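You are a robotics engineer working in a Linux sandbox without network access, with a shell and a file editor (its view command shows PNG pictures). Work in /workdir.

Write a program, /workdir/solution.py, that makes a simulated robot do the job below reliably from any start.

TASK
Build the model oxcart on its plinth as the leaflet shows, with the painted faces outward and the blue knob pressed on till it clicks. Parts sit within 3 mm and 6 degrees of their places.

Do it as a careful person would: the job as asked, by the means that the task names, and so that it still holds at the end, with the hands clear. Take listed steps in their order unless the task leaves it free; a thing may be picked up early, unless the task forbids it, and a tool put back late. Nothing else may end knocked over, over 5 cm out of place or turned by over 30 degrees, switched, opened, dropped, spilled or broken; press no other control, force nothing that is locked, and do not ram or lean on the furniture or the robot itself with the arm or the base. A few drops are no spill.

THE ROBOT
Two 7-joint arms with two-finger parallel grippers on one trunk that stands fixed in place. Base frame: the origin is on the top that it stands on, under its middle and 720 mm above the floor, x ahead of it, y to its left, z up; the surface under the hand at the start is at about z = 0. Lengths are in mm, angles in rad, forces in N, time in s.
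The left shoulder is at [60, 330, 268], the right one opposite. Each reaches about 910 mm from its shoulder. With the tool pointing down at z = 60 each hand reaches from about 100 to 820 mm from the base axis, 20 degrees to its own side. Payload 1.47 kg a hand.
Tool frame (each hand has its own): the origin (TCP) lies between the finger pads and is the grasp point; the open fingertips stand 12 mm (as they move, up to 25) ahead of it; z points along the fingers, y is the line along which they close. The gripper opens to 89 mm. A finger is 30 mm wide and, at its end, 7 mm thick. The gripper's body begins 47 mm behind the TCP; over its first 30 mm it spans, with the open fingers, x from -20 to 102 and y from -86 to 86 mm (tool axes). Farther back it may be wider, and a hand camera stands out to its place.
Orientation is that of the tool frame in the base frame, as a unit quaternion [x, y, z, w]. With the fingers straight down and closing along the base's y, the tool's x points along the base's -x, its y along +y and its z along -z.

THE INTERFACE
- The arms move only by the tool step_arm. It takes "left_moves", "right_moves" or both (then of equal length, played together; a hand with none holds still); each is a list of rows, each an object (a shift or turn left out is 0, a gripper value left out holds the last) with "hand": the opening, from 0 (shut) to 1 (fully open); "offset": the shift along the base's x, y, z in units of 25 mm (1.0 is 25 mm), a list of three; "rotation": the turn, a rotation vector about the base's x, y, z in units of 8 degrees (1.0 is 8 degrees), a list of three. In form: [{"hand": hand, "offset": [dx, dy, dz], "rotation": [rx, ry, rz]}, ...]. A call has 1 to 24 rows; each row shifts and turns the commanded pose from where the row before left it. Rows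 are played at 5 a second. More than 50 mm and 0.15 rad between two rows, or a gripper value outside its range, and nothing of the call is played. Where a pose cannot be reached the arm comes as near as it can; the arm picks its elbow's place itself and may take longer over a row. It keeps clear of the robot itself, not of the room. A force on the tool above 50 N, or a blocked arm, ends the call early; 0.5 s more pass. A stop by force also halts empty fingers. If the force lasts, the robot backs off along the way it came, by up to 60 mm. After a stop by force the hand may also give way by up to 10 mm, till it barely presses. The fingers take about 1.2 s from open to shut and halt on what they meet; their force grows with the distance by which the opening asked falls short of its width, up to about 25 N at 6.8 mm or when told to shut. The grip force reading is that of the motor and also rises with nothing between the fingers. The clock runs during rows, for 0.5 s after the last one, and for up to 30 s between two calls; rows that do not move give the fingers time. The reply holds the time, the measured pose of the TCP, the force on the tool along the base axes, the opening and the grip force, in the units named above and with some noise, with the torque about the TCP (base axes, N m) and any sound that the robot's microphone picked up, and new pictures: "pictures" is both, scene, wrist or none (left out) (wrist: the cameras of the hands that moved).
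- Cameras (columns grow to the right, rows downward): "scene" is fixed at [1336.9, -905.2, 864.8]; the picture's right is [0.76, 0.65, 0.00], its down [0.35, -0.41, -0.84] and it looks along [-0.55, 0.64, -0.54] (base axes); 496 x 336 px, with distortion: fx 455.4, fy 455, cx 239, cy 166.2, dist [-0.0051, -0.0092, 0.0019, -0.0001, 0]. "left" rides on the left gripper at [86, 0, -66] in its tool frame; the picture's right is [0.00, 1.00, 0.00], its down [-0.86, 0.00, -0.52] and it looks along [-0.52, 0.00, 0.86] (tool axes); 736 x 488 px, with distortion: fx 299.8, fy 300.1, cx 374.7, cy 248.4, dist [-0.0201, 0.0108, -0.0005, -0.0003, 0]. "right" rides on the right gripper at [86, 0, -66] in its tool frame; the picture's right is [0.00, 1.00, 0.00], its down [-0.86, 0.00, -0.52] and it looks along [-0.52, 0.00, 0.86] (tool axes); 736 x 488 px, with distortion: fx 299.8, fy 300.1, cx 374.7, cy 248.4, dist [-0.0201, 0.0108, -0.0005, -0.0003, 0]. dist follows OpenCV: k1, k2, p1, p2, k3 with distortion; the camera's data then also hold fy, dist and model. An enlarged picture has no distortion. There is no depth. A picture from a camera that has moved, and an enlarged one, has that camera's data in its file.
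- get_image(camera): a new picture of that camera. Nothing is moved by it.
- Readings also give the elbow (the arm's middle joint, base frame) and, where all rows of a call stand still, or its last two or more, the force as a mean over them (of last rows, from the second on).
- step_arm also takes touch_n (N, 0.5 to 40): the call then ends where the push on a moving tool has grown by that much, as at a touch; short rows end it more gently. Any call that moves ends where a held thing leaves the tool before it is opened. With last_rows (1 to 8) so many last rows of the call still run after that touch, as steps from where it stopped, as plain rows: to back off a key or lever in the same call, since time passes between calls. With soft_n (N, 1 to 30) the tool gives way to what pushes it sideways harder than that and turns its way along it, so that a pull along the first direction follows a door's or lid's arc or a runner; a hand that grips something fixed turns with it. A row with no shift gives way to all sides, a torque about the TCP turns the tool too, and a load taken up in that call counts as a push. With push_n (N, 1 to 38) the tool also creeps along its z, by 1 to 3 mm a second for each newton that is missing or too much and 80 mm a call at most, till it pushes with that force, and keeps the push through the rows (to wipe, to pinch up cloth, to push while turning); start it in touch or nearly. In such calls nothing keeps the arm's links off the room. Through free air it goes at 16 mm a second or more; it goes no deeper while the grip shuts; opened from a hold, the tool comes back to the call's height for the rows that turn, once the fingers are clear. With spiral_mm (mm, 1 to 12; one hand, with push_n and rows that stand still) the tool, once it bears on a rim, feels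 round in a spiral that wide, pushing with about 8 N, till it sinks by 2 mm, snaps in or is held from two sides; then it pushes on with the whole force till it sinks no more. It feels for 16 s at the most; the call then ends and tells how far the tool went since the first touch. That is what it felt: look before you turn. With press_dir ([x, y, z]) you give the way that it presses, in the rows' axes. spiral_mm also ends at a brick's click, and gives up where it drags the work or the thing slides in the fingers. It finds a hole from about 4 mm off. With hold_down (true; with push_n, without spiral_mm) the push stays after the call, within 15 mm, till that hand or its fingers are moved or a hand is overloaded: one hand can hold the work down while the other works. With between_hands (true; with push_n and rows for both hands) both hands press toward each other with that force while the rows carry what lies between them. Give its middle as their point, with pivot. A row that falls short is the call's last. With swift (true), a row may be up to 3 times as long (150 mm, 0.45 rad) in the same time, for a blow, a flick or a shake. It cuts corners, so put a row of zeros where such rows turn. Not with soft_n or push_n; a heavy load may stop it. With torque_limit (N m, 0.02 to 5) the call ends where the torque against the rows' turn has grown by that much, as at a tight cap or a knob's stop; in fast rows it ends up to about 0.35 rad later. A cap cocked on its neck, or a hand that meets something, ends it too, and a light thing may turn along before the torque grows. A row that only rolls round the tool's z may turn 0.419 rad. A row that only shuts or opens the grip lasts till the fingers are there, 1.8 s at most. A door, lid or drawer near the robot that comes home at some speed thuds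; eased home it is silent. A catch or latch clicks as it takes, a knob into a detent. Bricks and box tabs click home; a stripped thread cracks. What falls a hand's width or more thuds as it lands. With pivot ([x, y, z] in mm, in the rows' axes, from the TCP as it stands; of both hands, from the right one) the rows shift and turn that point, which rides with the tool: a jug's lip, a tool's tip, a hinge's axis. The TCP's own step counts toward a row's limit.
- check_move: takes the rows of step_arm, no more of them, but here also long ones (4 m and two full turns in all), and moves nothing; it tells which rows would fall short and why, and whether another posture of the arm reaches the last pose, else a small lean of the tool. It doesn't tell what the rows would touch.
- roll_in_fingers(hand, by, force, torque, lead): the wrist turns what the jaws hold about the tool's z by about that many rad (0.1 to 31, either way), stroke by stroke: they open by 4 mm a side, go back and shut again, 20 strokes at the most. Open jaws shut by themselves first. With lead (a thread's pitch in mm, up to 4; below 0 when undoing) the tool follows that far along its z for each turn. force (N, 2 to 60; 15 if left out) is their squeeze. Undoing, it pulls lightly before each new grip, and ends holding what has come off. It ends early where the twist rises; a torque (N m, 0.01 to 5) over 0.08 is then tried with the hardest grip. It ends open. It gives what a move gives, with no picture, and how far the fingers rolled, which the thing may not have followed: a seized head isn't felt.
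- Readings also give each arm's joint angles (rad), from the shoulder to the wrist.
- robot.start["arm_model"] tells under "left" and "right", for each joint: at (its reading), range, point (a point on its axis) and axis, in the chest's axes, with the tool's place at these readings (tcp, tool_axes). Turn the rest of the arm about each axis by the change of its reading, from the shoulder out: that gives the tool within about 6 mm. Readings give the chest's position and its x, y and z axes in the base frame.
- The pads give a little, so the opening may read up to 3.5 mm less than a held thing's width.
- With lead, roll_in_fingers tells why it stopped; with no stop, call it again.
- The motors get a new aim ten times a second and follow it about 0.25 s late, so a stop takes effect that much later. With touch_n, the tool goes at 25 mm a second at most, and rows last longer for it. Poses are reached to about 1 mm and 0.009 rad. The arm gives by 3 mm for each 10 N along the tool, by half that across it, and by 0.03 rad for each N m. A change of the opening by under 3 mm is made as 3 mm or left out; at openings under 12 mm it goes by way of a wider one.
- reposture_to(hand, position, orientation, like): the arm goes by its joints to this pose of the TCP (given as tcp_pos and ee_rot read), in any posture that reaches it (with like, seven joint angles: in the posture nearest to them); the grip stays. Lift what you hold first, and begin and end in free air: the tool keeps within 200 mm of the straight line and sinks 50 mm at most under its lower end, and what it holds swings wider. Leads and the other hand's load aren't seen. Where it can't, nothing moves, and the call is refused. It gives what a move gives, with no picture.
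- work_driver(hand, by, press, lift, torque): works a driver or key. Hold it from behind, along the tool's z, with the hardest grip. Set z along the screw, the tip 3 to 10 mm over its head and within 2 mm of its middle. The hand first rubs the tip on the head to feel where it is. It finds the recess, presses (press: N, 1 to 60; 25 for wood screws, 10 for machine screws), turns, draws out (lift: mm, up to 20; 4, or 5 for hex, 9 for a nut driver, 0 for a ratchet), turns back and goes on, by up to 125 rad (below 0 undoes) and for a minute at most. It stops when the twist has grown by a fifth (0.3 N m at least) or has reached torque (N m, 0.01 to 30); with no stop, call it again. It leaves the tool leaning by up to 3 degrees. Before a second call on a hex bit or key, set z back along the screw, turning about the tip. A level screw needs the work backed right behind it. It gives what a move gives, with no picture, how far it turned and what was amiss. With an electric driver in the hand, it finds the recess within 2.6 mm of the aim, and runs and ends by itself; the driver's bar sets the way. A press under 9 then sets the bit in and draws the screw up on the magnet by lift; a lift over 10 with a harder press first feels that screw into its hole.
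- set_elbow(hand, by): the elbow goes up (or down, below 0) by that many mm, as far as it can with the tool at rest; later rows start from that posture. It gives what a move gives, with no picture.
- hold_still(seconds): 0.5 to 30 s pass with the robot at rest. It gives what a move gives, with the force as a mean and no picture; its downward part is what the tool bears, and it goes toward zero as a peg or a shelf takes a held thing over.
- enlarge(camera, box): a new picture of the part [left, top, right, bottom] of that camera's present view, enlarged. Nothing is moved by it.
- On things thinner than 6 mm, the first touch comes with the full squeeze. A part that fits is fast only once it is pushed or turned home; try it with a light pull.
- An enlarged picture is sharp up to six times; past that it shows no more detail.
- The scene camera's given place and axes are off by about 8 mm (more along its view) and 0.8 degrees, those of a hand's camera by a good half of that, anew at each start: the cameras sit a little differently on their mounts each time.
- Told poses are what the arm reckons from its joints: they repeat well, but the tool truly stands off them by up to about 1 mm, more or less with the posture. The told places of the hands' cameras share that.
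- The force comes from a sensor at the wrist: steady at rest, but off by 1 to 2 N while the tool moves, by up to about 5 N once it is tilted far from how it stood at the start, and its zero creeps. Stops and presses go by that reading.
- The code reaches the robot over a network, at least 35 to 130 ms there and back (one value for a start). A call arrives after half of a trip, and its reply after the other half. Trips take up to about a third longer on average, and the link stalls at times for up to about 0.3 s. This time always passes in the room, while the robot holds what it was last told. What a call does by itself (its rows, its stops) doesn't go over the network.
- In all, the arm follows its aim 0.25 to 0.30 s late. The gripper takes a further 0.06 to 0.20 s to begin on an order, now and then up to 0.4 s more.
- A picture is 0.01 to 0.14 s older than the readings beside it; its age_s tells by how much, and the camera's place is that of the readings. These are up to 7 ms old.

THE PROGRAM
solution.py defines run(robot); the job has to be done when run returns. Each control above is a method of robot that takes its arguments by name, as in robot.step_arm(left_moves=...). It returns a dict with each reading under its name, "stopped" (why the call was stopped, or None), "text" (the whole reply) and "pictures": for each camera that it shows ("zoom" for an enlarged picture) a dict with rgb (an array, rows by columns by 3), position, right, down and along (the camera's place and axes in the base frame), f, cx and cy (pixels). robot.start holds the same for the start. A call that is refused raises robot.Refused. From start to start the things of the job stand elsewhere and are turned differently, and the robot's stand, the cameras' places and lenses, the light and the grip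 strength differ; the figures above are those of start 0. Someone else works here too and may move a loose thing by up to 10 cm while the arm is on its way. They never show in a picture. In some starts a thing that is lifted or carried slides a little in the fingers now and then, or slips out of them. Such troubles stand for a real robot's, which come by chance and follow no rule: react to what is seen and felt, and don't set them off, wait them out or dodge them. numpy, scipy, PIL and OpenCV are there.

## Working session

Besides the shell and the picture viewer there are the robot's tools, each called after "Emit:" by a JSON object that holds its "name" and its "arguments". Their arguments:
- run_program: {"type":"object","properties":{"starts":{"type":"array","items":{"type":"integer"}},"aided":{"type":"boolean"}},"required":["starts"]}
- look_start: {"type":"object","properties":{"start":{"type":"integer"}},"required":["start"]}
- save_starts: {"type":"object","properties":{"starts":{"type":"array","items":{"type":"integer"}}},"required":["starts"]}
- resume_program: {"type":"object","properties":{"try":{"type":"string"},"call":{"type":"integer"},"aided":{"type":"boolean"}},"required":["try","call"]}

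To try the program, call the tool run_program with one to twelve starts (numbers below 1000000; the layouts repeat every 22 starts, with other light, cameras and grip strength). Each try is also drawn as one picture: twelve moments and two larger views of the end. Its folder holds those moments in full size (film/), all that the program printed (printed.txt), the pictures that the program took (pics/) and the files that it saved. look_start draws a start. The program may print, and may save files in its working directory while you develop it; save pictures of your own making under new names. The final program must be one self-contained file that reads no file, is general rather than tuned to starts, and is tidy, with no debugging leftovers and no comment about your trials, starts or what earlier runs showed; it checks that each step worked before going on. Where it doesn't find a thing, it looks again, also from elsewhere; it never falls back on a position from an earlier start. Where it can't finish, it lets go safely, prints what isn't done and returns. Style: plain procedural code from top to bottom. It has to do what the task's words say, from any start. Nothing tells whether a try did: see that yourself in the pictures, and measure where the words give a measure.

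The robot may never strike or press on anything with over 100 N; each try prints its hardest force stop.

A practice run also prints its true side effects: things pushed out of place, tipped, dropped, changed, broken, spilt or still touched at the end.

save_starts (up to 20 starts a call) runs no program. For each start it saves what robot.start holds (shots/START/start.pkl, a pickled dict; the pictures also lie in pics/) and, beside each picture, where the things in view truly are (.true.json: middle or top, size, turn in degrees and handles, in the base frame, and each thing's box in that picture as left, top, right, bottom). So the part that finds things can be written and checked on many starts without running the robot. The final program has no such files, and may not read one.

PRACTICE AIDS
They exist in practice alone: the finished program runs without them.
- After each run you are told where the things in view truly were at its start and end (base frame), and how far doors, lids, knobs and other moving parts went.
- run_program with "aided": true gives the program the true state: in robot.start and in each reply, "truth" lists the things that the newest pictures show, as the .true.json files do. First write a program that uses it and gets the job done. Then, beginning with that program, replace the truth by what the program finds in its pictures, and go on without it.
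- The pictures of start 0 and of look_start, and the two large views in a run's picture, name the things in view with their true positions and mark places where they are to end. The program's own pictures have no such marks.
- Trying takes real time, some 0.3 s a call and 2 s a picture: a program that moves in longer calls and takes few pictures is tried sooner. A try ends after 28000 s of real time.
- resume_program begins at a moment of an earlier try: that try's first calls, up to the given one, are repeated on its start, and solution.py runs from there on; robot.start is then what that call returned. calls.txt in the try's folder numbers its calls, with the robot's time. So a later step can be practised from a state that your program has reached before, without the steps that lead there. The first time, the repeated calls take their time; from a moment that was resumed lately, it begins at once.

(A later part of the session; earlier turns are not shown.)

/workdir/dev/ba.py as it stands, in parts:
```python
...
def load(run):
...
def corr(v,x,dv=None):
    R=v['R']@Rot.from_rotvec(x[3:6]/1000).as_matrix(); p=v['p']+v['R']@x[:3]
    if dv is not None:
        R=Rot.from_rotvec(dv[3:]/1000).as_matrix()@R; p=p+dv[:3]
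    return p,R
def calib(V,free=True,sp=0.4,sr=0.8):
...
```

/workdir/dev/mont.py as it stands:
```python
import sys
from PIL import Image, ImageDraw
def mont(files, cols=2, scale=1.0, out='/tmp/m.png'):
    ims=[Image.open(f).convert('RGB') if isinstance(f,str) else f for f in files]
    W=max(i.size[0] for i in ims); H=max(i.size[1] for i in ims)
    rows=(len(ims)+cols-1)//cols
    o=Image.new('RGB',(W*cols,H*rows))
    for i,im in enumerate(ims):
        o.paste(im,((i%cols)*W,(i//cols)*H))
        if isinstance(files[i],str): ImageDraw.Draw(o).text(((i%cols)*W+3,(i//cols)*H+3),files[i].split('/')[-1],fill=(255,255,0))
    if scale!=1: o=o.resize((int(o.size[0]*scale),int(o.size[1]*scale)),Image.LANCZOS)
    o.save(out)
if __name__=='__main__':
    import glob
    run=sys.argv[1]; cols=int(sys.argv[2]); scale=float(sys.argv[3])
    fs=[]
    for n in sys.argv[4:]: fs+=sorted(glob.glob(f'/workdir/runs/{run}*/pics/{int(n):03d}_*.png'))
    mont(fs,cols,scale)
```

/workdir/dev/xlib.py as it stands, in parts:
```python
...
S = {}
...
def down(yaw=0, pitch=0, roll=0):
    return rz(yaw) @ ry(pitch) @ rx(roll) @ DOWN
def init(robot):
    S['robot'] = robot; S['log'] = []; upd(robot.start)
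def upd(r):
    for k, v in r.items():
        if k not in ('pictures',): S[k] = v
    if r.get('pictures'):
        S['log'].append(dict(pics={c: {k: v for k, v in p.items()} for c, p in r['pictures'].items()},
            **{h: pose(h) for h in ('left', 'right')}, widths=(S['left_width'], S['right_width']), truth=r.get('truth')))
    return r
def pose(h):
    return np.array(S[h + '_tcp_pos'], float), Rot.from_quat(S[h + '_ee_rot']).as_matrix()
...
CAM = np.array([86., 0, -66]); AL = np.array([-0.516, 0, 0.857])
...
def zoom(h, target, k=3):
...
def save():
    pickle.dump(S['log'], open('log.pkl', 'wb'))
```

View /tmp/m0.png

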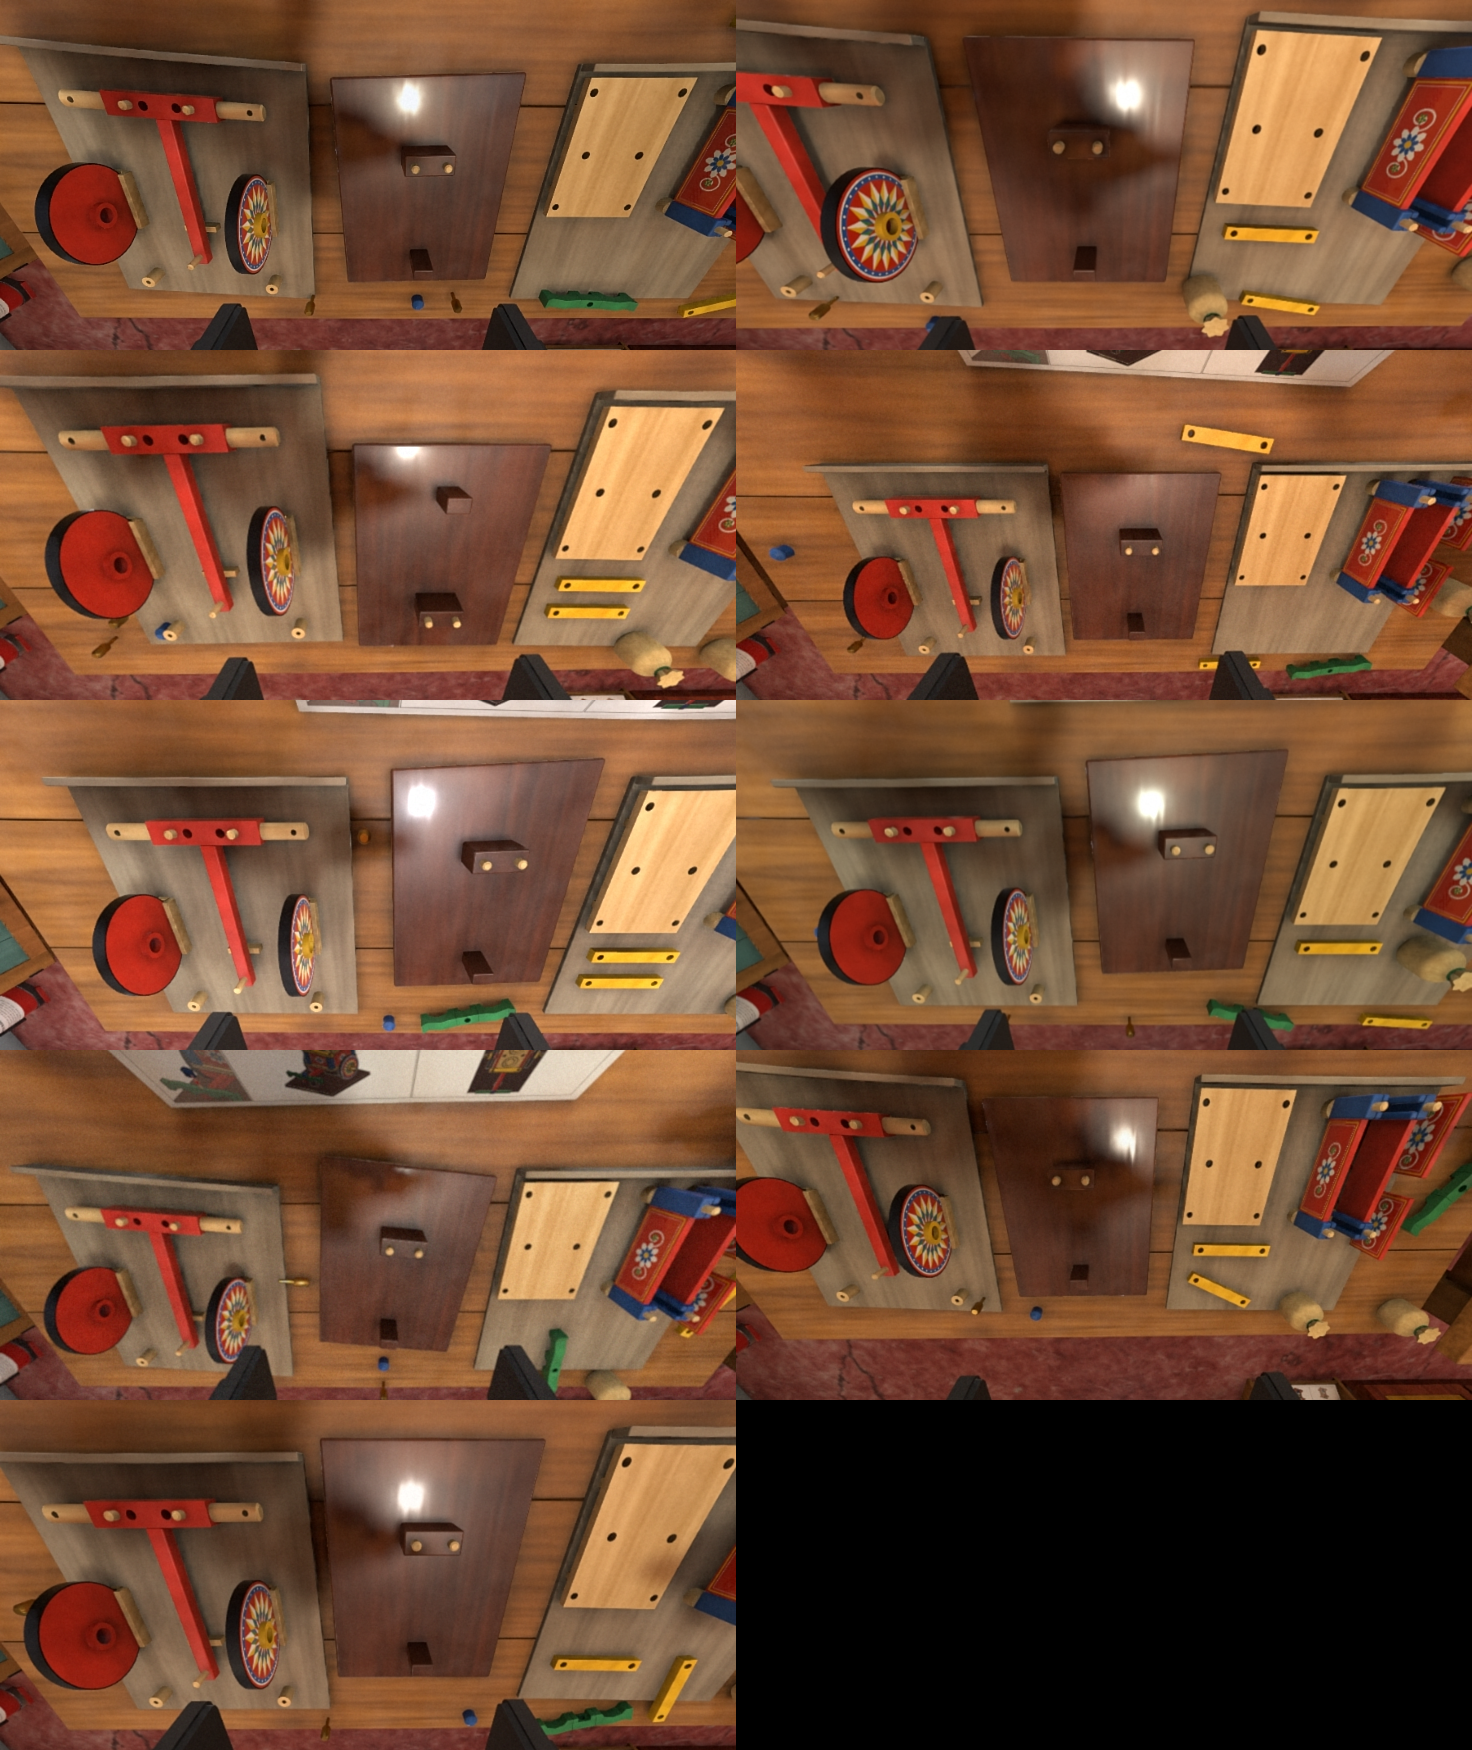

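View /tmp/m1.png

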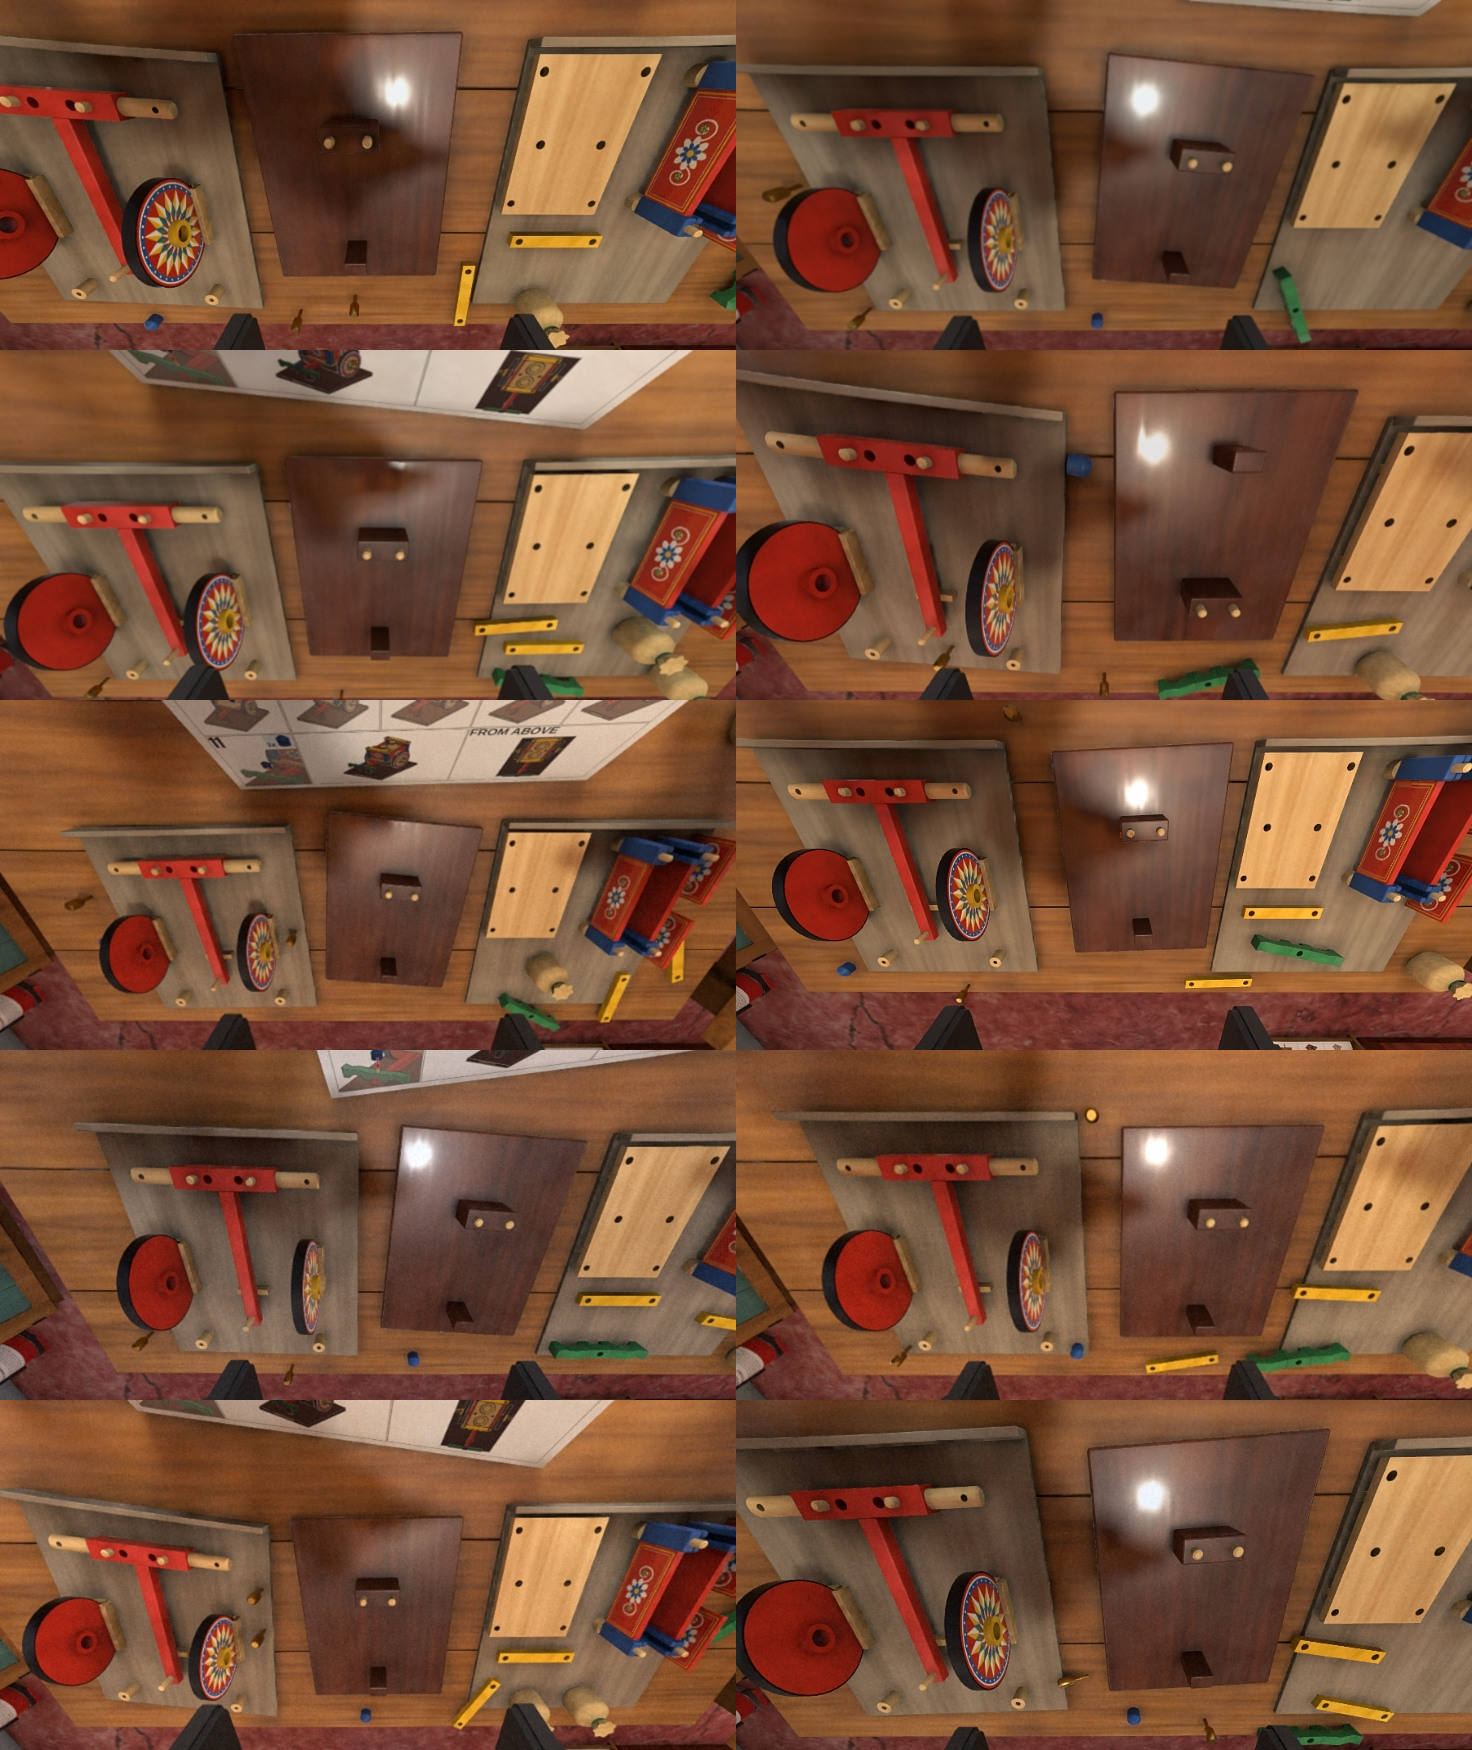

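```bash
cd /workdir/dev; cat >> xlib.py <<'EOF'
def fk(h, q):
    m = S['arm_model'][h]; R = np.eye(3); t = np.zeros(3); ax = []; pts = []
    for a, p, d in zip(np.array(m['axis']), np.array(m['point']), np.array(q) - m['at']):
        a = a / np.linalg.norm(a)
        ax.append(R @ a); pts.append(R @ p + t)
        Q = Rot.from_rotvec(a * d).as_matrix()
        t = t + R @ (p - Q @ p); R = R @ Q
    c = np.array(S['chest position'])
    return R @ m['tcp'] + t + c, R @ np.array(m['tool_axes']).T, np.array(ax), np.array(pts) + c
def ik(h, p, R, q3=0.0):
    m = S['arm_model'][h]; sg = m['axis'][0][2]
    w = np.array(p) - R[:, 2] * 250 - np.array(m['point'][0])
    q = np.array([sg * np.arctan2(w[1], w[0]), 0.3, q3, 1.4, 0, 1.1, 0])
    F = fk(h, q); q[6] = F[2][6] @ F[1][:, 2] * np.arctan2(R[:, 0] @ F[1][:, 1], R[:, 0] @ F[1][:, 0])
    use = [0, 1, 3, 4, 5, 6]
    for _ in range(80):
        P, Q, ax, pts = fk(h, q)
        e = np.r_[(p - P) / 300, Rot.from_matrix(R @ Q.T).as_rotvec()]
        if np.linalg.norm(e) < 1e-4: break
        J = np.c_[np.cross(ax, P - pts) / 300, ax].T[:, use]
        d = np.linalg.solve(J.T @ J + 1e-3 * np.eye(6), J.T @ e)
        q[use] += d / max(1, np.abs(d).max() / 0.3)
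    q[6] = (q[6] + np.pi) % (2 * np.pi) - np.pi
    rg = np.array(m['range'])
    ok = np.linalg.norm(e) < 1e-3 and (q > rg[:, 0] + .05).all() and (q < rg[:, 1] - .05).all()
    return q, ok
def repo(h, p, R, q3=0.0):
    q, ok = ik(h, np.array(p, float), R, q3)
    if not ok: print('no ik', h, p, q); return None
    t0 = S['clock']
    try:
        r = upd(S['robot'].reposture_to(hand=h, position=list(map(float, p)), orientation=list(Rot.from_matrix(R).as_quat()), like=list(q)))
    except S['robot'].Refused as e:
        print('REFUSED', e); return None
    p1, R1 = pose(h)
    print(h, 'repo', p1, 'err', p1 - p, np.degrees(Rot.from_matrix(R1 @ R.T).as_rotvec()), 'dq', np.array(S[h + '_joint angles']) - q, 'q', q, 'dt %.1f' % (S['clock'] - t0), r['stopped'])
    return r
def snap(h):
    return upd(S['robot'].get_image(camera=h))
def rview(h, target, dist, yaw=0, pitch=0, roll=0):
    R = down(yaw, pitch, roll)
    ray = np.array([-0.40, 0, 0.916])
    p = np.array(target, float) - R @ (CAM + dist * ray)
    if repo(h, p, R) is None: return False
    snap(h); return True
def grip(h, w):
    return upd(S['robot'].step_arm(**{h + '_moves': [dict(hand=float(np.clip(w / 88.8, 0, 1)))]}))
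EOF
cat > t1.py <<'EOF'
from xlib import *
s=pickle.load(open('/workdir/shots/0/start.pkl','rb')); upd(s)
for h in ('left','right'):
    print(fk(h,s[h+'_joint angles'])[:2])
    for yaw in range(0,360,45):
        for p in ([470,-18,100],[650,0,30],[480,300 if h=='left' else -300,100]):
            q,ok=ik(h,np.array(p,float),down(yaw)); print(h,yaw,p,q,ok,fk(h,q)[3][3])
EOF
python3 t1.py | head -40
cat > e2.py <<'EOF'
def run(robot):
    init(robot)
    r = repo('left', [400, 400, 330], down(90)); print(r['text'])
    pl = [455, -18, 40]
    for yaw, pitch in [(-20, 0), (-90, -15), (-160, -15), (-200, 10), (-270, -15)]:
        if rview('right', pl, 260, yaw, pitch): zoom('right', [455, -18, 50], 4); zoom('right', [580, -18, 30], 4)
    if rview('right', [670, -60, 20], 200, -60, -15): zoom('right', [664, -118, 20], 5); zoom('right', [678, -12, 20], 5)
    if rview('right', [664, -118, 20], 170, -20, -20): zoom('right', [664, -118, 20], 4)
    repo('right', [500, -100, 300], down(-90))
    # leaflet
    if rview('right', [200, -18, 130], 400, -180, -20):
        zoom('right', [230, 100, 60], 6); zoom('right', [230, -18, 60], 6); zoom('right', [200, -18, 130], 2)
    ch = [470, -289, 40]
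    for yaw, pitch in [(-30, -10), (-90, -25), (-135, -20), (-180, -15), (-240, -20), (-290, -25)]:
        if rview('right', ch, 300, yaw, pitch): zoom('right', [400, -289, 40], 2.5); zoom('right', [510, -373, 60], 3);  zoom('right', [510, -202, 60], 3); zoom('right', [580, -289, 40], 4)
    if rview('right', [490, -500, 10], 200, -180, -15): zoom('right', [490, -500, 10], 3)
    if rview('right', [490, -500, 10], 200, -45, -15): zoom('right', [490, -500, 10], 3)
    repo('right', [400, -400, 330], down(-90))
    for yaw, pitch in [(20, 10), (90, -25), (135, -20), (180, -20), (240, -20), (290, -25)]:
        if rview('left', [490, 250, 30], 300, yaw, pitch): zoom('left', [447, 161, 20], 2.5); zoom('left', [450, 290, 50], 2.5);  zoom('left', [470, 365, 40], 2.5); zoom('left', [603, 186, 20], 3); zoom('left', [454, 473, 37], 4)
    # the gripper seen by the other hand
    repo('left', [520, 50, 200], down(180))
    if rview('right', [520, 50, 260], 330, -270, -45):
        snap('scene')
    repo('left', [520, 50, 200], down(90))
    for w in (89, 60, 40, 20, 10, 0):
        grip('left', w); print(w, S['left_width']); snap('right'); zoom('right', [520, 50, 220], 3); snap('left')
    grip('left', 89)
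    save()
EOF
cat xlib.py e2.py > ../solution.py
```

```text
Traceback (most recent call last):
  File "/workdir/dev/t1.py", line 2, in <module>
    s=pickle.load(open('/workdir/shots/0/start.pkl','rb')); upd(s)
                                                            ~~~^^^
  File "/workdir/dev/xlib.py", line 17, in upd
    S['log'].append(dict(pics={c: {k: v for k, v in p.items()} for c, p in r['pictures'].items()},
    ~^^^^^^^
KeyError: 'log'
```

Emit:
{"name": "run_program", "arguments": {"starts": [0], "aided": true}}

```text
start 0: the program ran to its end; ended at 91 s after 149 calls; force stops 0; side effects: none; picture: runs/004_start0/film.png
truly, at the start (base frame, mm): dark plinth middle [472.0, -18.0, 37.0], turned 88.0 degrees; red chassis middle [488.0, -289.0, 40.0], turned 92.0 degrees; painted wheel middle [513.0, -373.0, 63.0], turned -178.0 degrees; brass linchpin middle [664.0, -118.0, 21.0], turned -145.0 degrees; painted wheel middle [507.0, -202.0, 63.0], turned 2.0 degrees; brass linchpin middle [678.0, -12.0, 21.0], turned -22.0 degrees; cart floor middle [447.0, 161.0, 21.0], turned 90.0 degrees; painted cart side middle [450.0, 268.0, 50.0], turned -90.0 degrees; painted cart side middle [450.0, 313.0, 50.0], turned 90.0 degrees; painted end gate middle [414.0, 363.0, 37.0], turned -180.0 degrees; painted end gate middle [514.0, 364.0, 37.0], turned -180.0 degrees; little coffee sack middle [454.0, 473.0, 37.0], turned -59.0 degrees; little coffee sack middle [603.0, 411.0, 40.0], turned -154.0 degrees; yellow tie bar middle [561.0, 186.0, 14.0], turned 90.0 degrees; yellow tie bar middle [603.0, 186.0, 14.0], turned 90.0 degrees; green yoke middle [648.0, 186.0, 20.0], turned 90.0 degrees
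truly, at the end (base frame, mm): dark plinth middle [472.0, -18.0, 37.0], turned 88.0 degrees; red chassis middle [488.0, -289.0, 40.0], turned 92.0 degrees; painted wheel middle [513.0, -373.0, 63.0], turned -178.0 degrees; brass linchpin middle [664.0, -118.0, 21.0], turned -145.0 degrees; painted wheel middle [507.0, -202.0, 63.0], turned 2.0 degrees; brass linchpin middle [678.0, -12.0, 21.0], turned -22.0 degrees; cart floor middle [447.0, 161.0, 21.0], turned 90.0 degrees; painted cart side middle [450.0, 268.0, 50.0], turned -90.0 degrees; painted cart side middle [450.0, 313.0, 50.0], turned 90.0 degrees; painted end gate middle [414.0, 363.0, 37.0], turned -180.0 degrees; painted end gate middle [514.0, 364.0, 37.0], turned -180.0 degrees; little coffee sack middle [454.0, 473.0, 37.0], turned -59.0 degrees; little coffee sack middle [603.0, 411.0, 40.0], turned -154.0 degrees; yellow tie bar middle [561.0, 186.0, 14.0], turned 90.0 degrees; yellow tie bar middle [603.0, 186.0, 14.0], turned 90.0 degrees; green yoke middle [648.0, 186.0, 20.0], turned 90.0 degrees
 -0.28] [-0.05  0.13 -0.09] dq [ 0.04 -0.   -0.04  0.    0.01  0.   -0.  ] q [-0.23  0.17  0.    1.83  0.26  1.39  0.74] dt 2.3 None
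right repo [ 429.  -400.3  214.8] err [-0.28  0.58 -0.07] [ 0.11 -0.15 -0.13] dq [ 0.02 -0.   -0.02  0.   -0.   -0.    0.  ] q [-0.42 -0.28  0.    2.41  0.49  1.1   1.25] dt 2.2 None
right repo [ 514.4 -500.1  125.2] err [-0.14 -0.1   0.44] [-0.11 -0.07  0.01] dq [-0.02 -0.    0.02  0.   -0.01 -0.    0.01] q [-0.32  0.36  0.    1.86 -0.09  1.18 -0.28] dt 4.0 None
right repo [ 472.4 -482.8  125. ] err [-0.25 -0.15  0.24] [-0.16 -0.12 -0.22] dq [-0.08 -0.    0.08  0.    0.01 -0.   -0.  ] q [-0.33 -0.06  0.    2.52 -0.26  0.46 -2.47] dt 3.6 None
right repo [ 400.  -399.9  330.4] err [0.  0.1 0.4] [-0.    0.16 -0.08] dq [ 0.01 -0.   -0.01 -0.   -0.    0.    0.01] q [-0.2  -0.45  0.    2.18 -0.    1.41 -1.77] dt 2.2 None
left repo [492.  251.4 242.1] err [-0.61  0.45  0.57] [0.02 0.02 0.11] dq [-0.04 -0.    0.04  0.   -0.    0.    0.  ] q [ 0.14  0.02  0.    1.96  0.08  1.32 -2.68] dt 2.7 None
left repo [489.6 131.7 205.1] err [-0.4   0.76  0.23] [-0.09  0.06  0.1 ] dq [-0.05 -0.    0.05  0.   -0.01  0.    0.01] q [ 0.6   0.22  0.    1.84 -0.36  1.35 -0.84] dt 3.9 None
left repo [562.8 177.7 214.9] err [-0.29  0.79  0.32] [-0.13  0.12  0.02] dq [-0.01 -0.    0.01  0.   -0.   -0.    0.  ] q [ 0.36  0.47  0.    1.42 -0.14  1.57 -0.4 ] dt 2.2 None
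left repo [592.8 250.9 214.3] err [-0.56  0.9  -0.28] [0.04 0.04 0.23] dq [-0.01 -0.    0.01  0.    0.   -0.    0.  ] q [0.13 0.56 0.   1.27 0.04 1.65 0.12] dt 2.3 None
left repo [542.6 339.  214.2] err [ 0.92 -0.52 -0.38] [-0.08 -0.1   0.07] dq [ 0.01 -0.   -0.01  0.    0.01 -0.   -0.  ] q [-0.15  0.22  0.    1.8   0.28  1.35  0.81] dt 3.2 None
left repo [449.5 360.9 205.1] err [ 0.22 -0.98  0.23] [-0.08  0.1   0.09] dq [ 0.01 -0.   -0.   -0.   -0.    0.    0.  ] q [-0.3  -0.25  0.    2.42  0.52  1.01  1.33] dt 2.6 None
left repo [520.1  48.5 200. ] err [ 0.1 -1.5  0. ] [ 0.34  0.11 -0.23] dq [-0.01  0.01  0.01 -0.01 -0.01  0.01  0.01] q [ 0.55  0.25  0.    1.81 -0.    1.08  0.55] dt 2.7 None
right repo [ 519.4 -149.6  394.7] err [-0.6   0.    0.15] [ 0.15 -0.14  0.12] dq [-0.1  -0.    0.09  0.    0.01  0.01 -0.01] q [ 0.03 -0.06  0.    1.82  0.8   1.41  1.46] dt 4.5 None
left repo [520.   49.5 200.5] err [ 0.  -0.5  0.5] [ 0.08  0.08 -0.16] dq [-0.02  0.    0.02 -0.01 -0.01  0.01  0.  ] q [ 0.55  0.25  0.    1.81 -0.    1.08 -1.02] dt 3.0 None
89 88.8
60 60.1
40 39.9
20 20.1
10 9.9
0 0.0
```

```bash
cd /workdir/dev; head -22 ../runs/004_start0/printed.txt; grep -E "no ik|REFUSED" ../runs/004_start0/printed.txt; python3 - <<'EOF'
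import pickle
L=pickle.load(open('/workdir/runs/004_start0/log.pkl','rb'))
print([(i,list(l['pics'])[0][0]+l.get('cam','')[:1]) for i,l in enumerate(L)])
EOF
cat > lm.py <<'EOF'
import pickle,sys,glob
from PIL import Image, ImageDraw
from mont import mont
L=pickle.load(open(glob.glob(f'/workdir/runs/{sys.argv[1]}*/log.pkl')[0],'rb'))
ims=[]
for n in sys.argv[4:]:
    im=Image.fromarray(list(L[int(n)]['pics'].values())[0]['rgb']); ImageDraw.Draw(im).text((3,3),n,fill=(255,255,0)); ims.append(im)
mont(ims,int(sys.argv[2]),float(sys.argv[3]))
EOF
```

```text
left repo [400.  400.  330.1] err [0.  0.  0.1] [-0.24  0.08 -0.16] dq [ 0.03  0.   -0.02 -0.   -0.01  0.    0.  ] q [-0.2  -0.45  0.    2.18 -0.    1.41 -1.77] dt 2.5 None
clock: 2.5
left_tcp_pos: [400.0, 400.0, 330.1]
left_ee_rot: [-0.706, 0.708, -0.001, -0.002]
left_ft_force: [-0.2, -0.1, -0.1]
left_torque: [0.02, -0.03, 0.01]
left_width: 88.8
left_gripper_force: 0.0
left_joint angles: [-0.176, -0.445, -0.023, 2.176, -0.007, 1.414, -1.77]
left_elbow: [-17.9, 316.9, 555.1]
right_tcp_pos: [460.8, -41.6, 342.2]
right_ee_rot: [0.0, 1.0, 0.0, 0.0]
right_ft_force: [-0.1, 0.1, 0.0]
right_torque: [-0.01, -0.01, 0.0]
right_width: 88.8
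right_gripper_force: 0.0
right_joint angles: [0.497, 0.052, 0.131, 1.653, -0.007, 1.436, -2.513]
right_elbow: [116.2, -292.1, 557.9]
chest position: [-0.2, -0.2, 268.2]
chest axes: [[1.0, 0.0, 0.0], [0.0, 1.0, 0.0], [0.0, 0.0, 1.0]]
right repo [438.2 -11.6 211.6] err [ 0.11  0.24 -0.56] [ 0.02  0.11 -0.15] dq [-0.16  0.    0.16 -0.   -0.02  0.    0.01] q [ 0.7   0.1   0.    1.97 -0.    1.07 -2.09] dt 1.4 None
right repo [455.2  44.2 201.4] err [ 0.2   0.26 -0.24] [-0.03 -0.08  0.01] dq [-0.01  0.    0.02 -0.   -0.01  0.    0.01] q [ 0.83  0.43  0.    1.53 -0.18  1.38 -0.69] dt 2.9 None
[(0, 's'), (1, 'r'), (2, 'zr'), (3, 'zr'), (4, 'r'), (5, 'zr'), (6, 'zr'), (7, 'r'), (8, 'zr'), (9, 'zr'), (10, 'r'), (11, 'zr'), (12, 'zr'), (13, 'r'), (14, 'zr'), (15, 'zr'), (16, 'r'), (17, 'zr'), (18, 'zr'), (19, 'r'), (20, 'zr'), (21, 'r'), (22, 'zr'), (23, 'zr'), (24, 'zr'), (25, 'r'), (26, 'zr'), (27, 'zr'), (28, 'zr'), (29, 'zr'), (30, 'r'), (31, 'zr'), (32, 'zr'), (33, 'zr'), (34, 'zr'), (35, 'r'), (36, 'zr'), (37, 'zr'), (38, 'zr'), (39, 'zr'), (40, 'r'), (41, 'zr'), (42, 'zr'), (43, 'zr'), (44, 'zr'), (45, 'r'), (46, 'zr'), (47, 'zr'), (48, 'zr'), (49, 'zr'), (50, 'r'), (51, 'zr'), (52, 'zr'), (53, 'zr'), (54, 'zr'), (55, 'r'), (56, 'zr'), (57, 'r'), (58, 'zr'), (59, 'l'), (60, 'zl'), (61, 'zl'), (62, 'zl'), (63, 'zl'), (64, 'zl'), (65, 'l'), (66, 'zl'), (67, 'zl'), (68, 'zl'), (69, 'zl'), (70, 'zl'), (71, 'l'), (72, 'zl'), (73, 'zl'), (74, 'zl'), (75, 'zl'), (76, 'zl'), (77, 'l'), (78, 'zl'), (79, 'zl'), (80, 'zl'), (81, 'zl'), (82, 'zl'), (83, 'l'), (84, 'zl'), (85, 'zl'), (86, 'zl'), (87, 'zl'), (88, 'zl'), (89, 'l'), (90, 'zl'), (91, 'zl'), (92, 'zl'), (93, 'zl'), (94, 'zl'), (95, 'r'), (96, 's'), (97, 'r'), (98, 'zr'), (99, 'l'), (100, 'r'), (101, 'zr'), (102, 'l'), (103, 'r'),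 (104, 'zr'), (105, 'l'), (106, 'r'), (107, 'zr'), (108, 'l'), (109, 'r'), (110, 'zr'), (111, 'l'), (112, 'r'), (113, 'zr'), (114, 'l')]
```

```bash
cd /workdir/dev; python3 lm.py 004 2 1 21 22 20 56 95 97; cp /tmp/m.png /tmp/m1.png; python3 lm.py 004 2 1 98 104 110 113 108 114; cp /tmp/m.png /tmp/m2.png
```

```text
(no output)
```

View /tmp/m1.png

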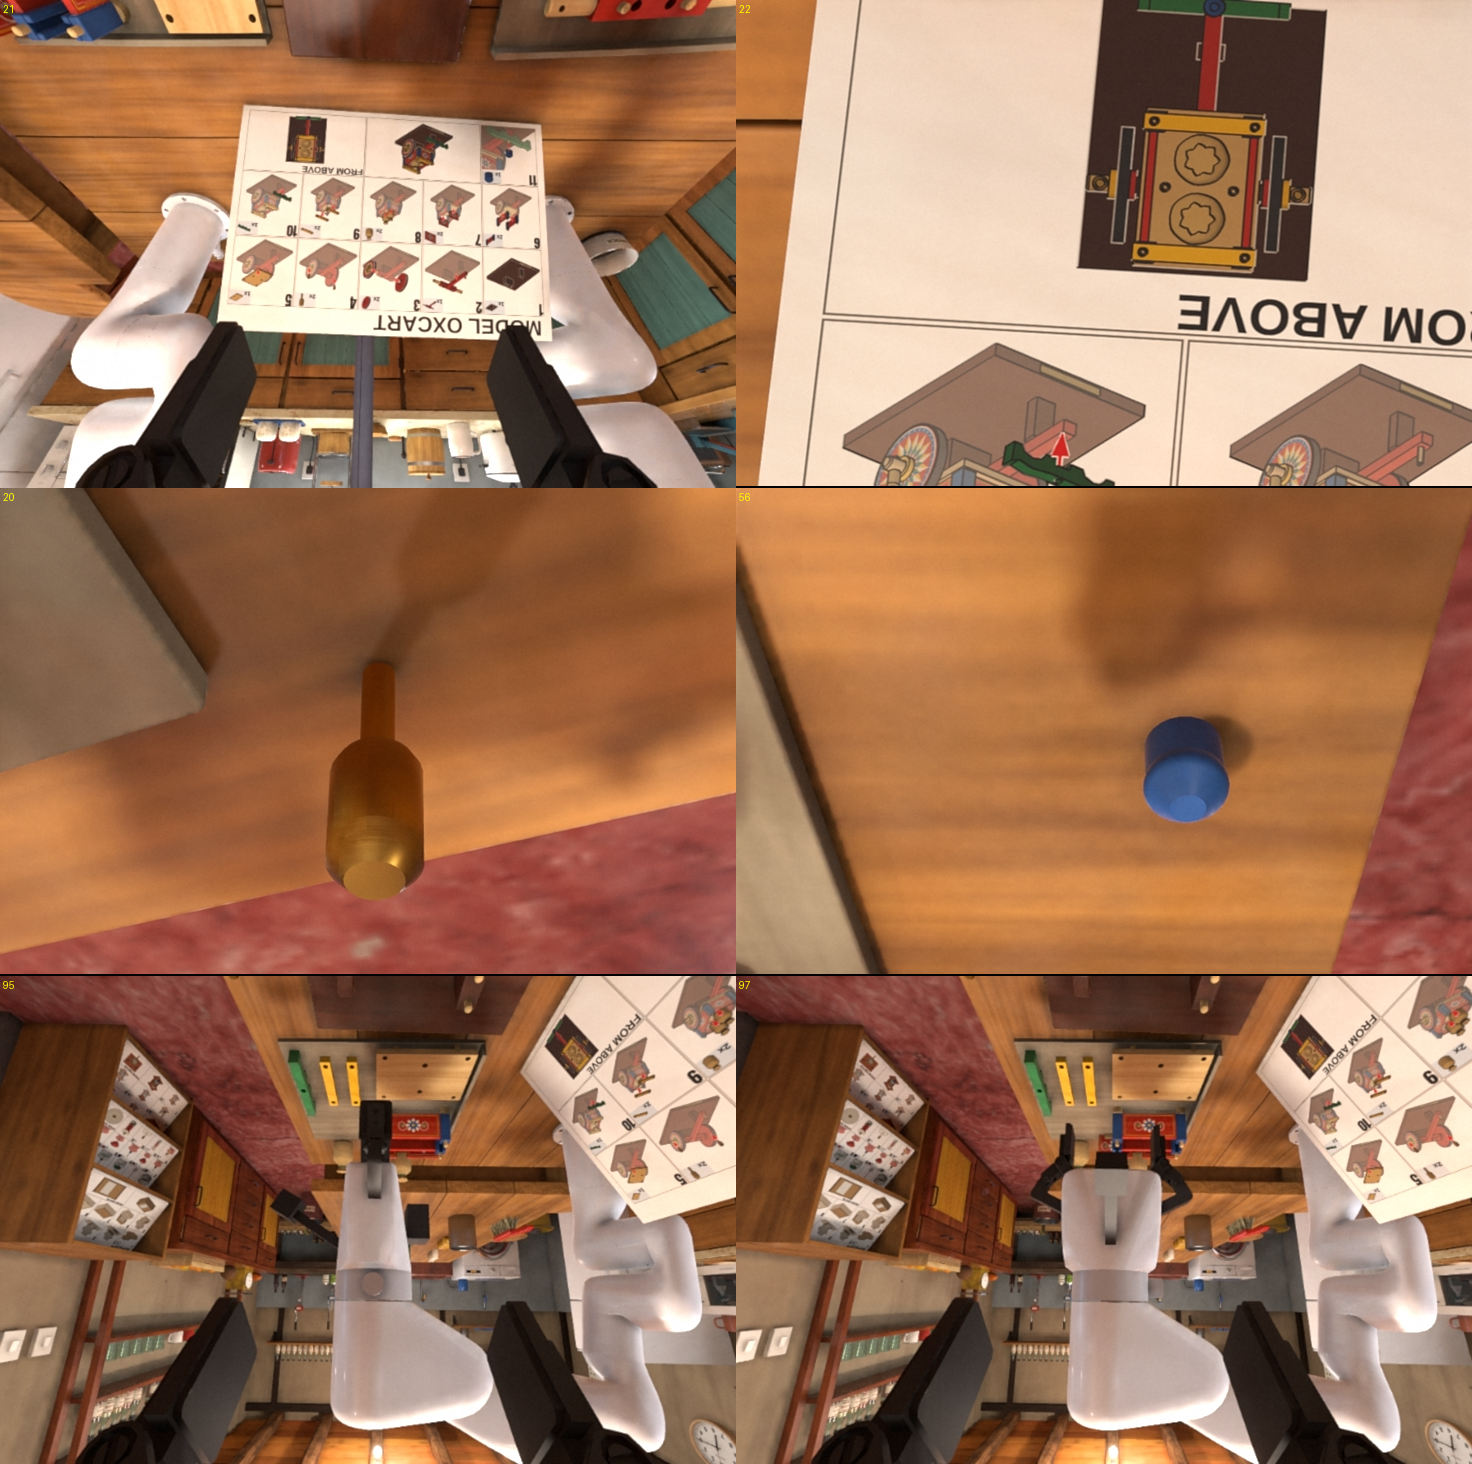

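View /tmp/m2.png

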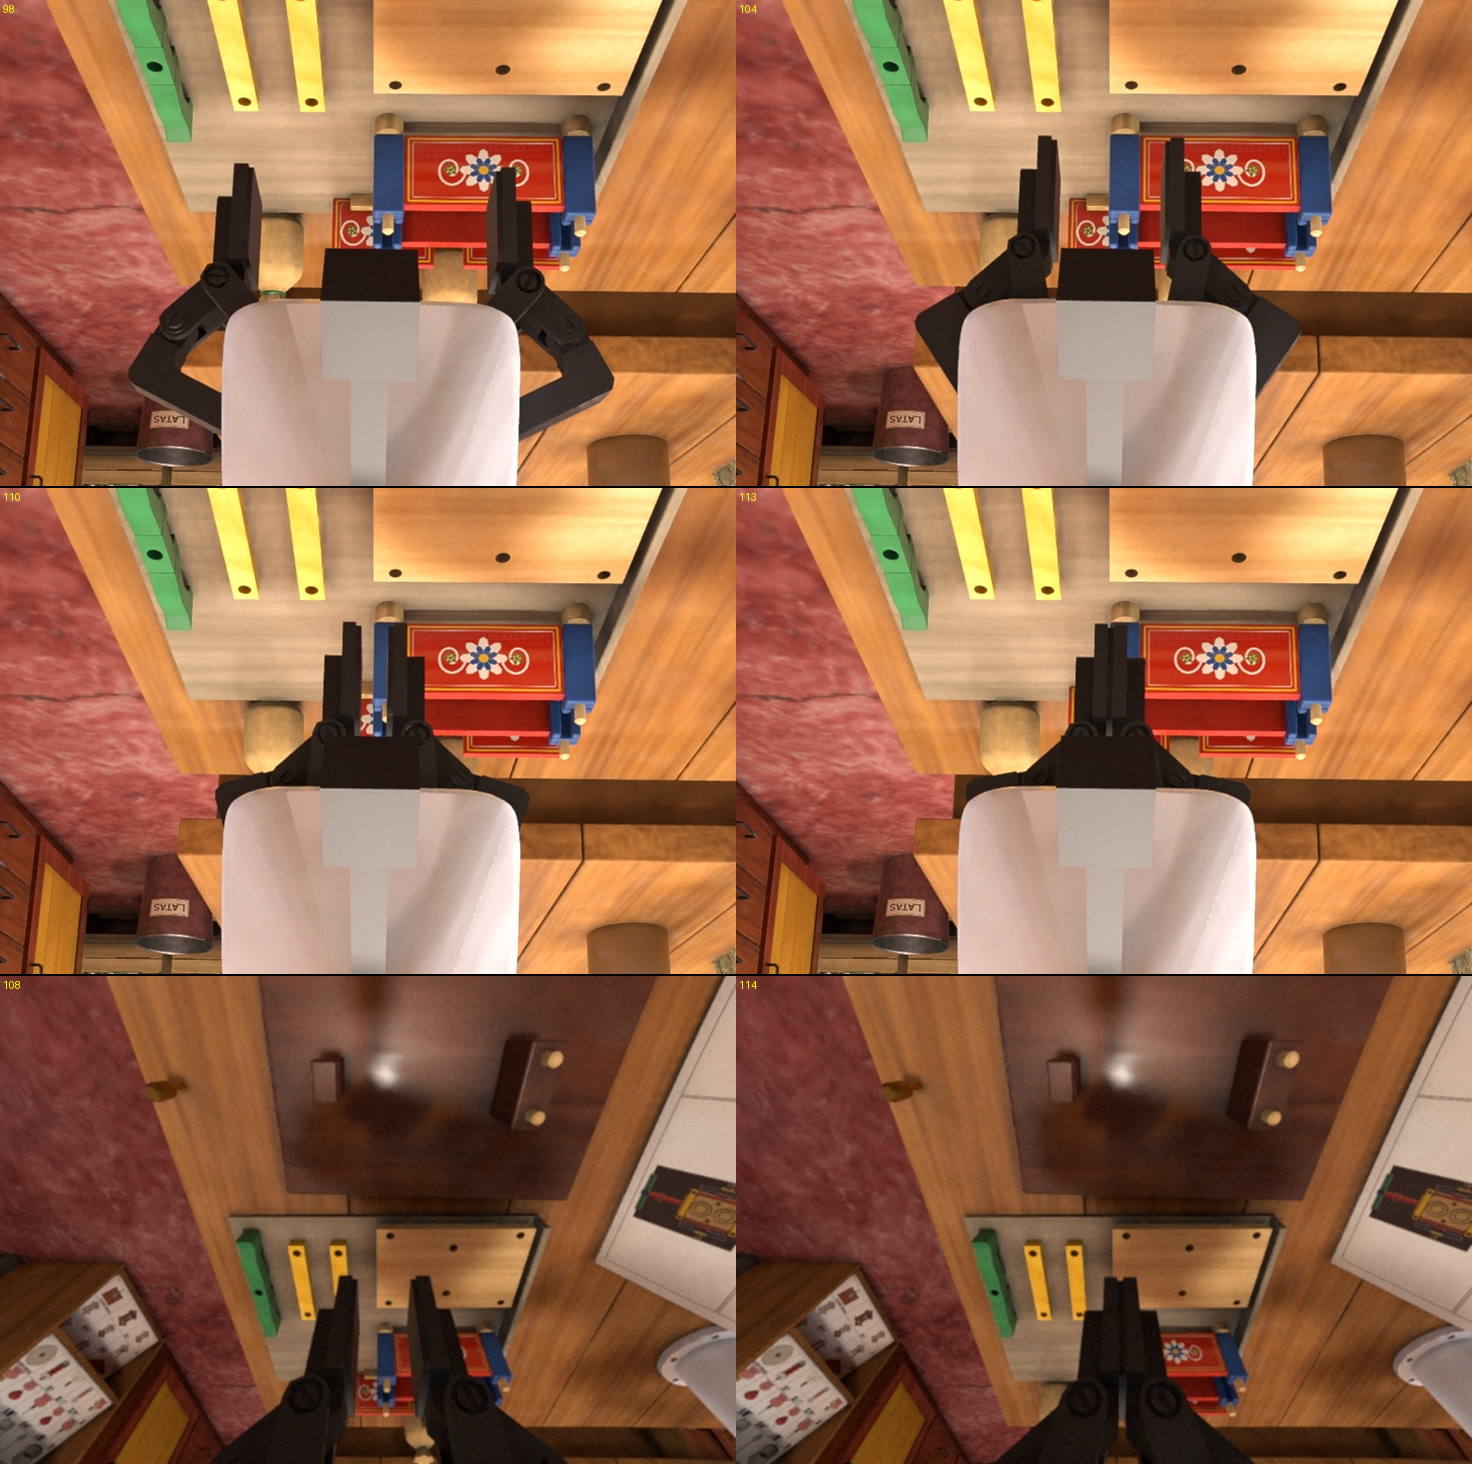

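```bash
cd /workdir/dev; cat > cal4.py <<'EOF'
from ba import *
V=load('004')
for h in ('right','left'):
    W=[v for v in V if v['hand']==h and not v['zoom'] and v['i']<95 and v['i']!=21]
    x=calib(W)
    for v in V:
        if v['hand']!=h: continue
        k=[j for j,w in enumerate(W) if np.linalg.norm(w['p']-v['p'])<3]
        v['pc'],v['Rc']=corr(v,x,x[6+6*k[0]:12+6*k[0]] if k else None)
for v in V:
    for k in ('des','uv','n'): v.pop(k,None)
pickle.dump(V,open('/tmp/V4.pkl','wb'))
EOF
python3 cal4.py | grep -E "rigid|free"
cat > ortho.py <<'EOF'
import numpy as np, cv2, pickle
from PIL import Image
from mont import mont
V={v['i']:v for v in pickle.load(open('/tmp/V4.pkl','rb'))}
def proj(v,P):
    c=(P-v['pc'])@v['Rc']; x=c[...,0]/c[...,2]; y=c[...,1]/c[...,2]
    k1,k2,p1,p2,k3=v['dist']; r=x*x+y*y; f=1+k1*r+k2*r*r
    xd=x*f+2*p1*x*y+p2*(r+2*x*x); yd=y*f+p1*(r+2*y*y)+2*p2*x*y
    return np.stack([v['K'][0,0]*xd+v['K'][0,2],v['K'][1,1]*yd+v['K'][1,2]],-1)
def ortho(i,o,ex,ey,xr,yr,s=6,step=10):
    v=V[i]; o,ex,ey=map(lambda a:np.array(a,float),(o,ex,ey))
    X,Y=np.meshgrid(np.arange(xr[0],xr[1],1/s),np.arange(yr[1],yr[0],-1/s))
    uv=proj(v,o+X[...,None]*ex+Y[...,None]*ey).astype(np.float32)
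    im=cv2.remap(v['rgb'],uv[...,0],uv[...,1],cv2.INTER_CUBIC)
    g=im.copy()
    for x in range(int(np.ceil(xr[0]/step))*step,int(xr[1]),step):
        cv2.line(g,(int(round((x-xr[0])*s)),0),(int(round((x-xr[0])*s)),9999),(0,255,255),1)
    for y in range(int(np.ceil(yr[0]/step))*step,int(yr[1]),step):
        cv2.line(g,(0,int(round((yr[1]-y)*s))),(9999,int(round((yr[1]-y)*s))),(0,255,255),1)
    im=cv2.addWeighted(im,0.75,g,0.25,0)
    for x in range(int(np.ceil(xr[0]/step))*step,int(xr[1]),step): cv2.putText(im,str(x),(int((x-xr[0])*s)-8,10),0,0.35,(255,255,255))
    for y in range(int(np.ceil(yr[0]/step))*step,int(yr[1]),step): cv2.putText(im,str(y),(0,int((yr[1]-y)*s)+4),0,0.35,(255,255,255))
    cv2.putText(im,f'#{i}',(30,28),0,0.5,(255,255,0))
    return Image.fromarray(im)
def tri(obs):
    A=np.zeros((3,3)); b=np.zeros(3); D=[]
    for i,uv in obs:
        v=V[i]; n=cv2.undistortPoints(np.array(uv,float).reshape(1,1,2),v['K'],v['dist']).ravel()
        d=v['Rc']@np.r_[n,1]; d/=np.linalg.norm(d); M=np.eye(3)-np.outer(d,d); A+=M; b+=M@v['pc']; D.append((M,v['pc']))
    P=np.linalg.solve(A,b); return P.round(1),np.round([np.linalg.norm(M@(P-p)) for M,p in D],1)
def axes(yaw):
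    c,s=np.cos(np.radians(yaw)),np.sin(np.radians(yaw)); return np.array([c,s,0]),np.array([-s,c,0]),np.array([0,0,1.])
EOF
python3 - <<'EOF'
from ortho import *
ex,ey,ez=axes(2)
o=np.array([402,-292,0.])
ims=[ortho(26,o+ez*44,ey,-ex,(-105,105),(-25,25),7), ortho(41,o+ez*44,ey,-ex,(-105,105),(-25,25),7),ortho(41,o+ex*13,ey,ez,(-105,105),(0,70),7),ortho(46,o+ex*0,ey,ez,(-105,105),(0,70),7)]
mont(ims,1,1)
EOF
```

```text
rigid [  1.705  -3.817   2.119   4.045  -5.902 -12.986] med 0.498471272021655 2655
free [  1.901  -2.649   0.932   3.707  -6.629 -12.233] med 0.428717175215918
rigid [-2.808 -5.094  1.295 -2.365 -2.639 -4.651] med 0.5420912882478114 396
free [-2.3   -4.845 -0.083 -2.318 -4.408 -3.02 ] med 0.49929376048346363
```

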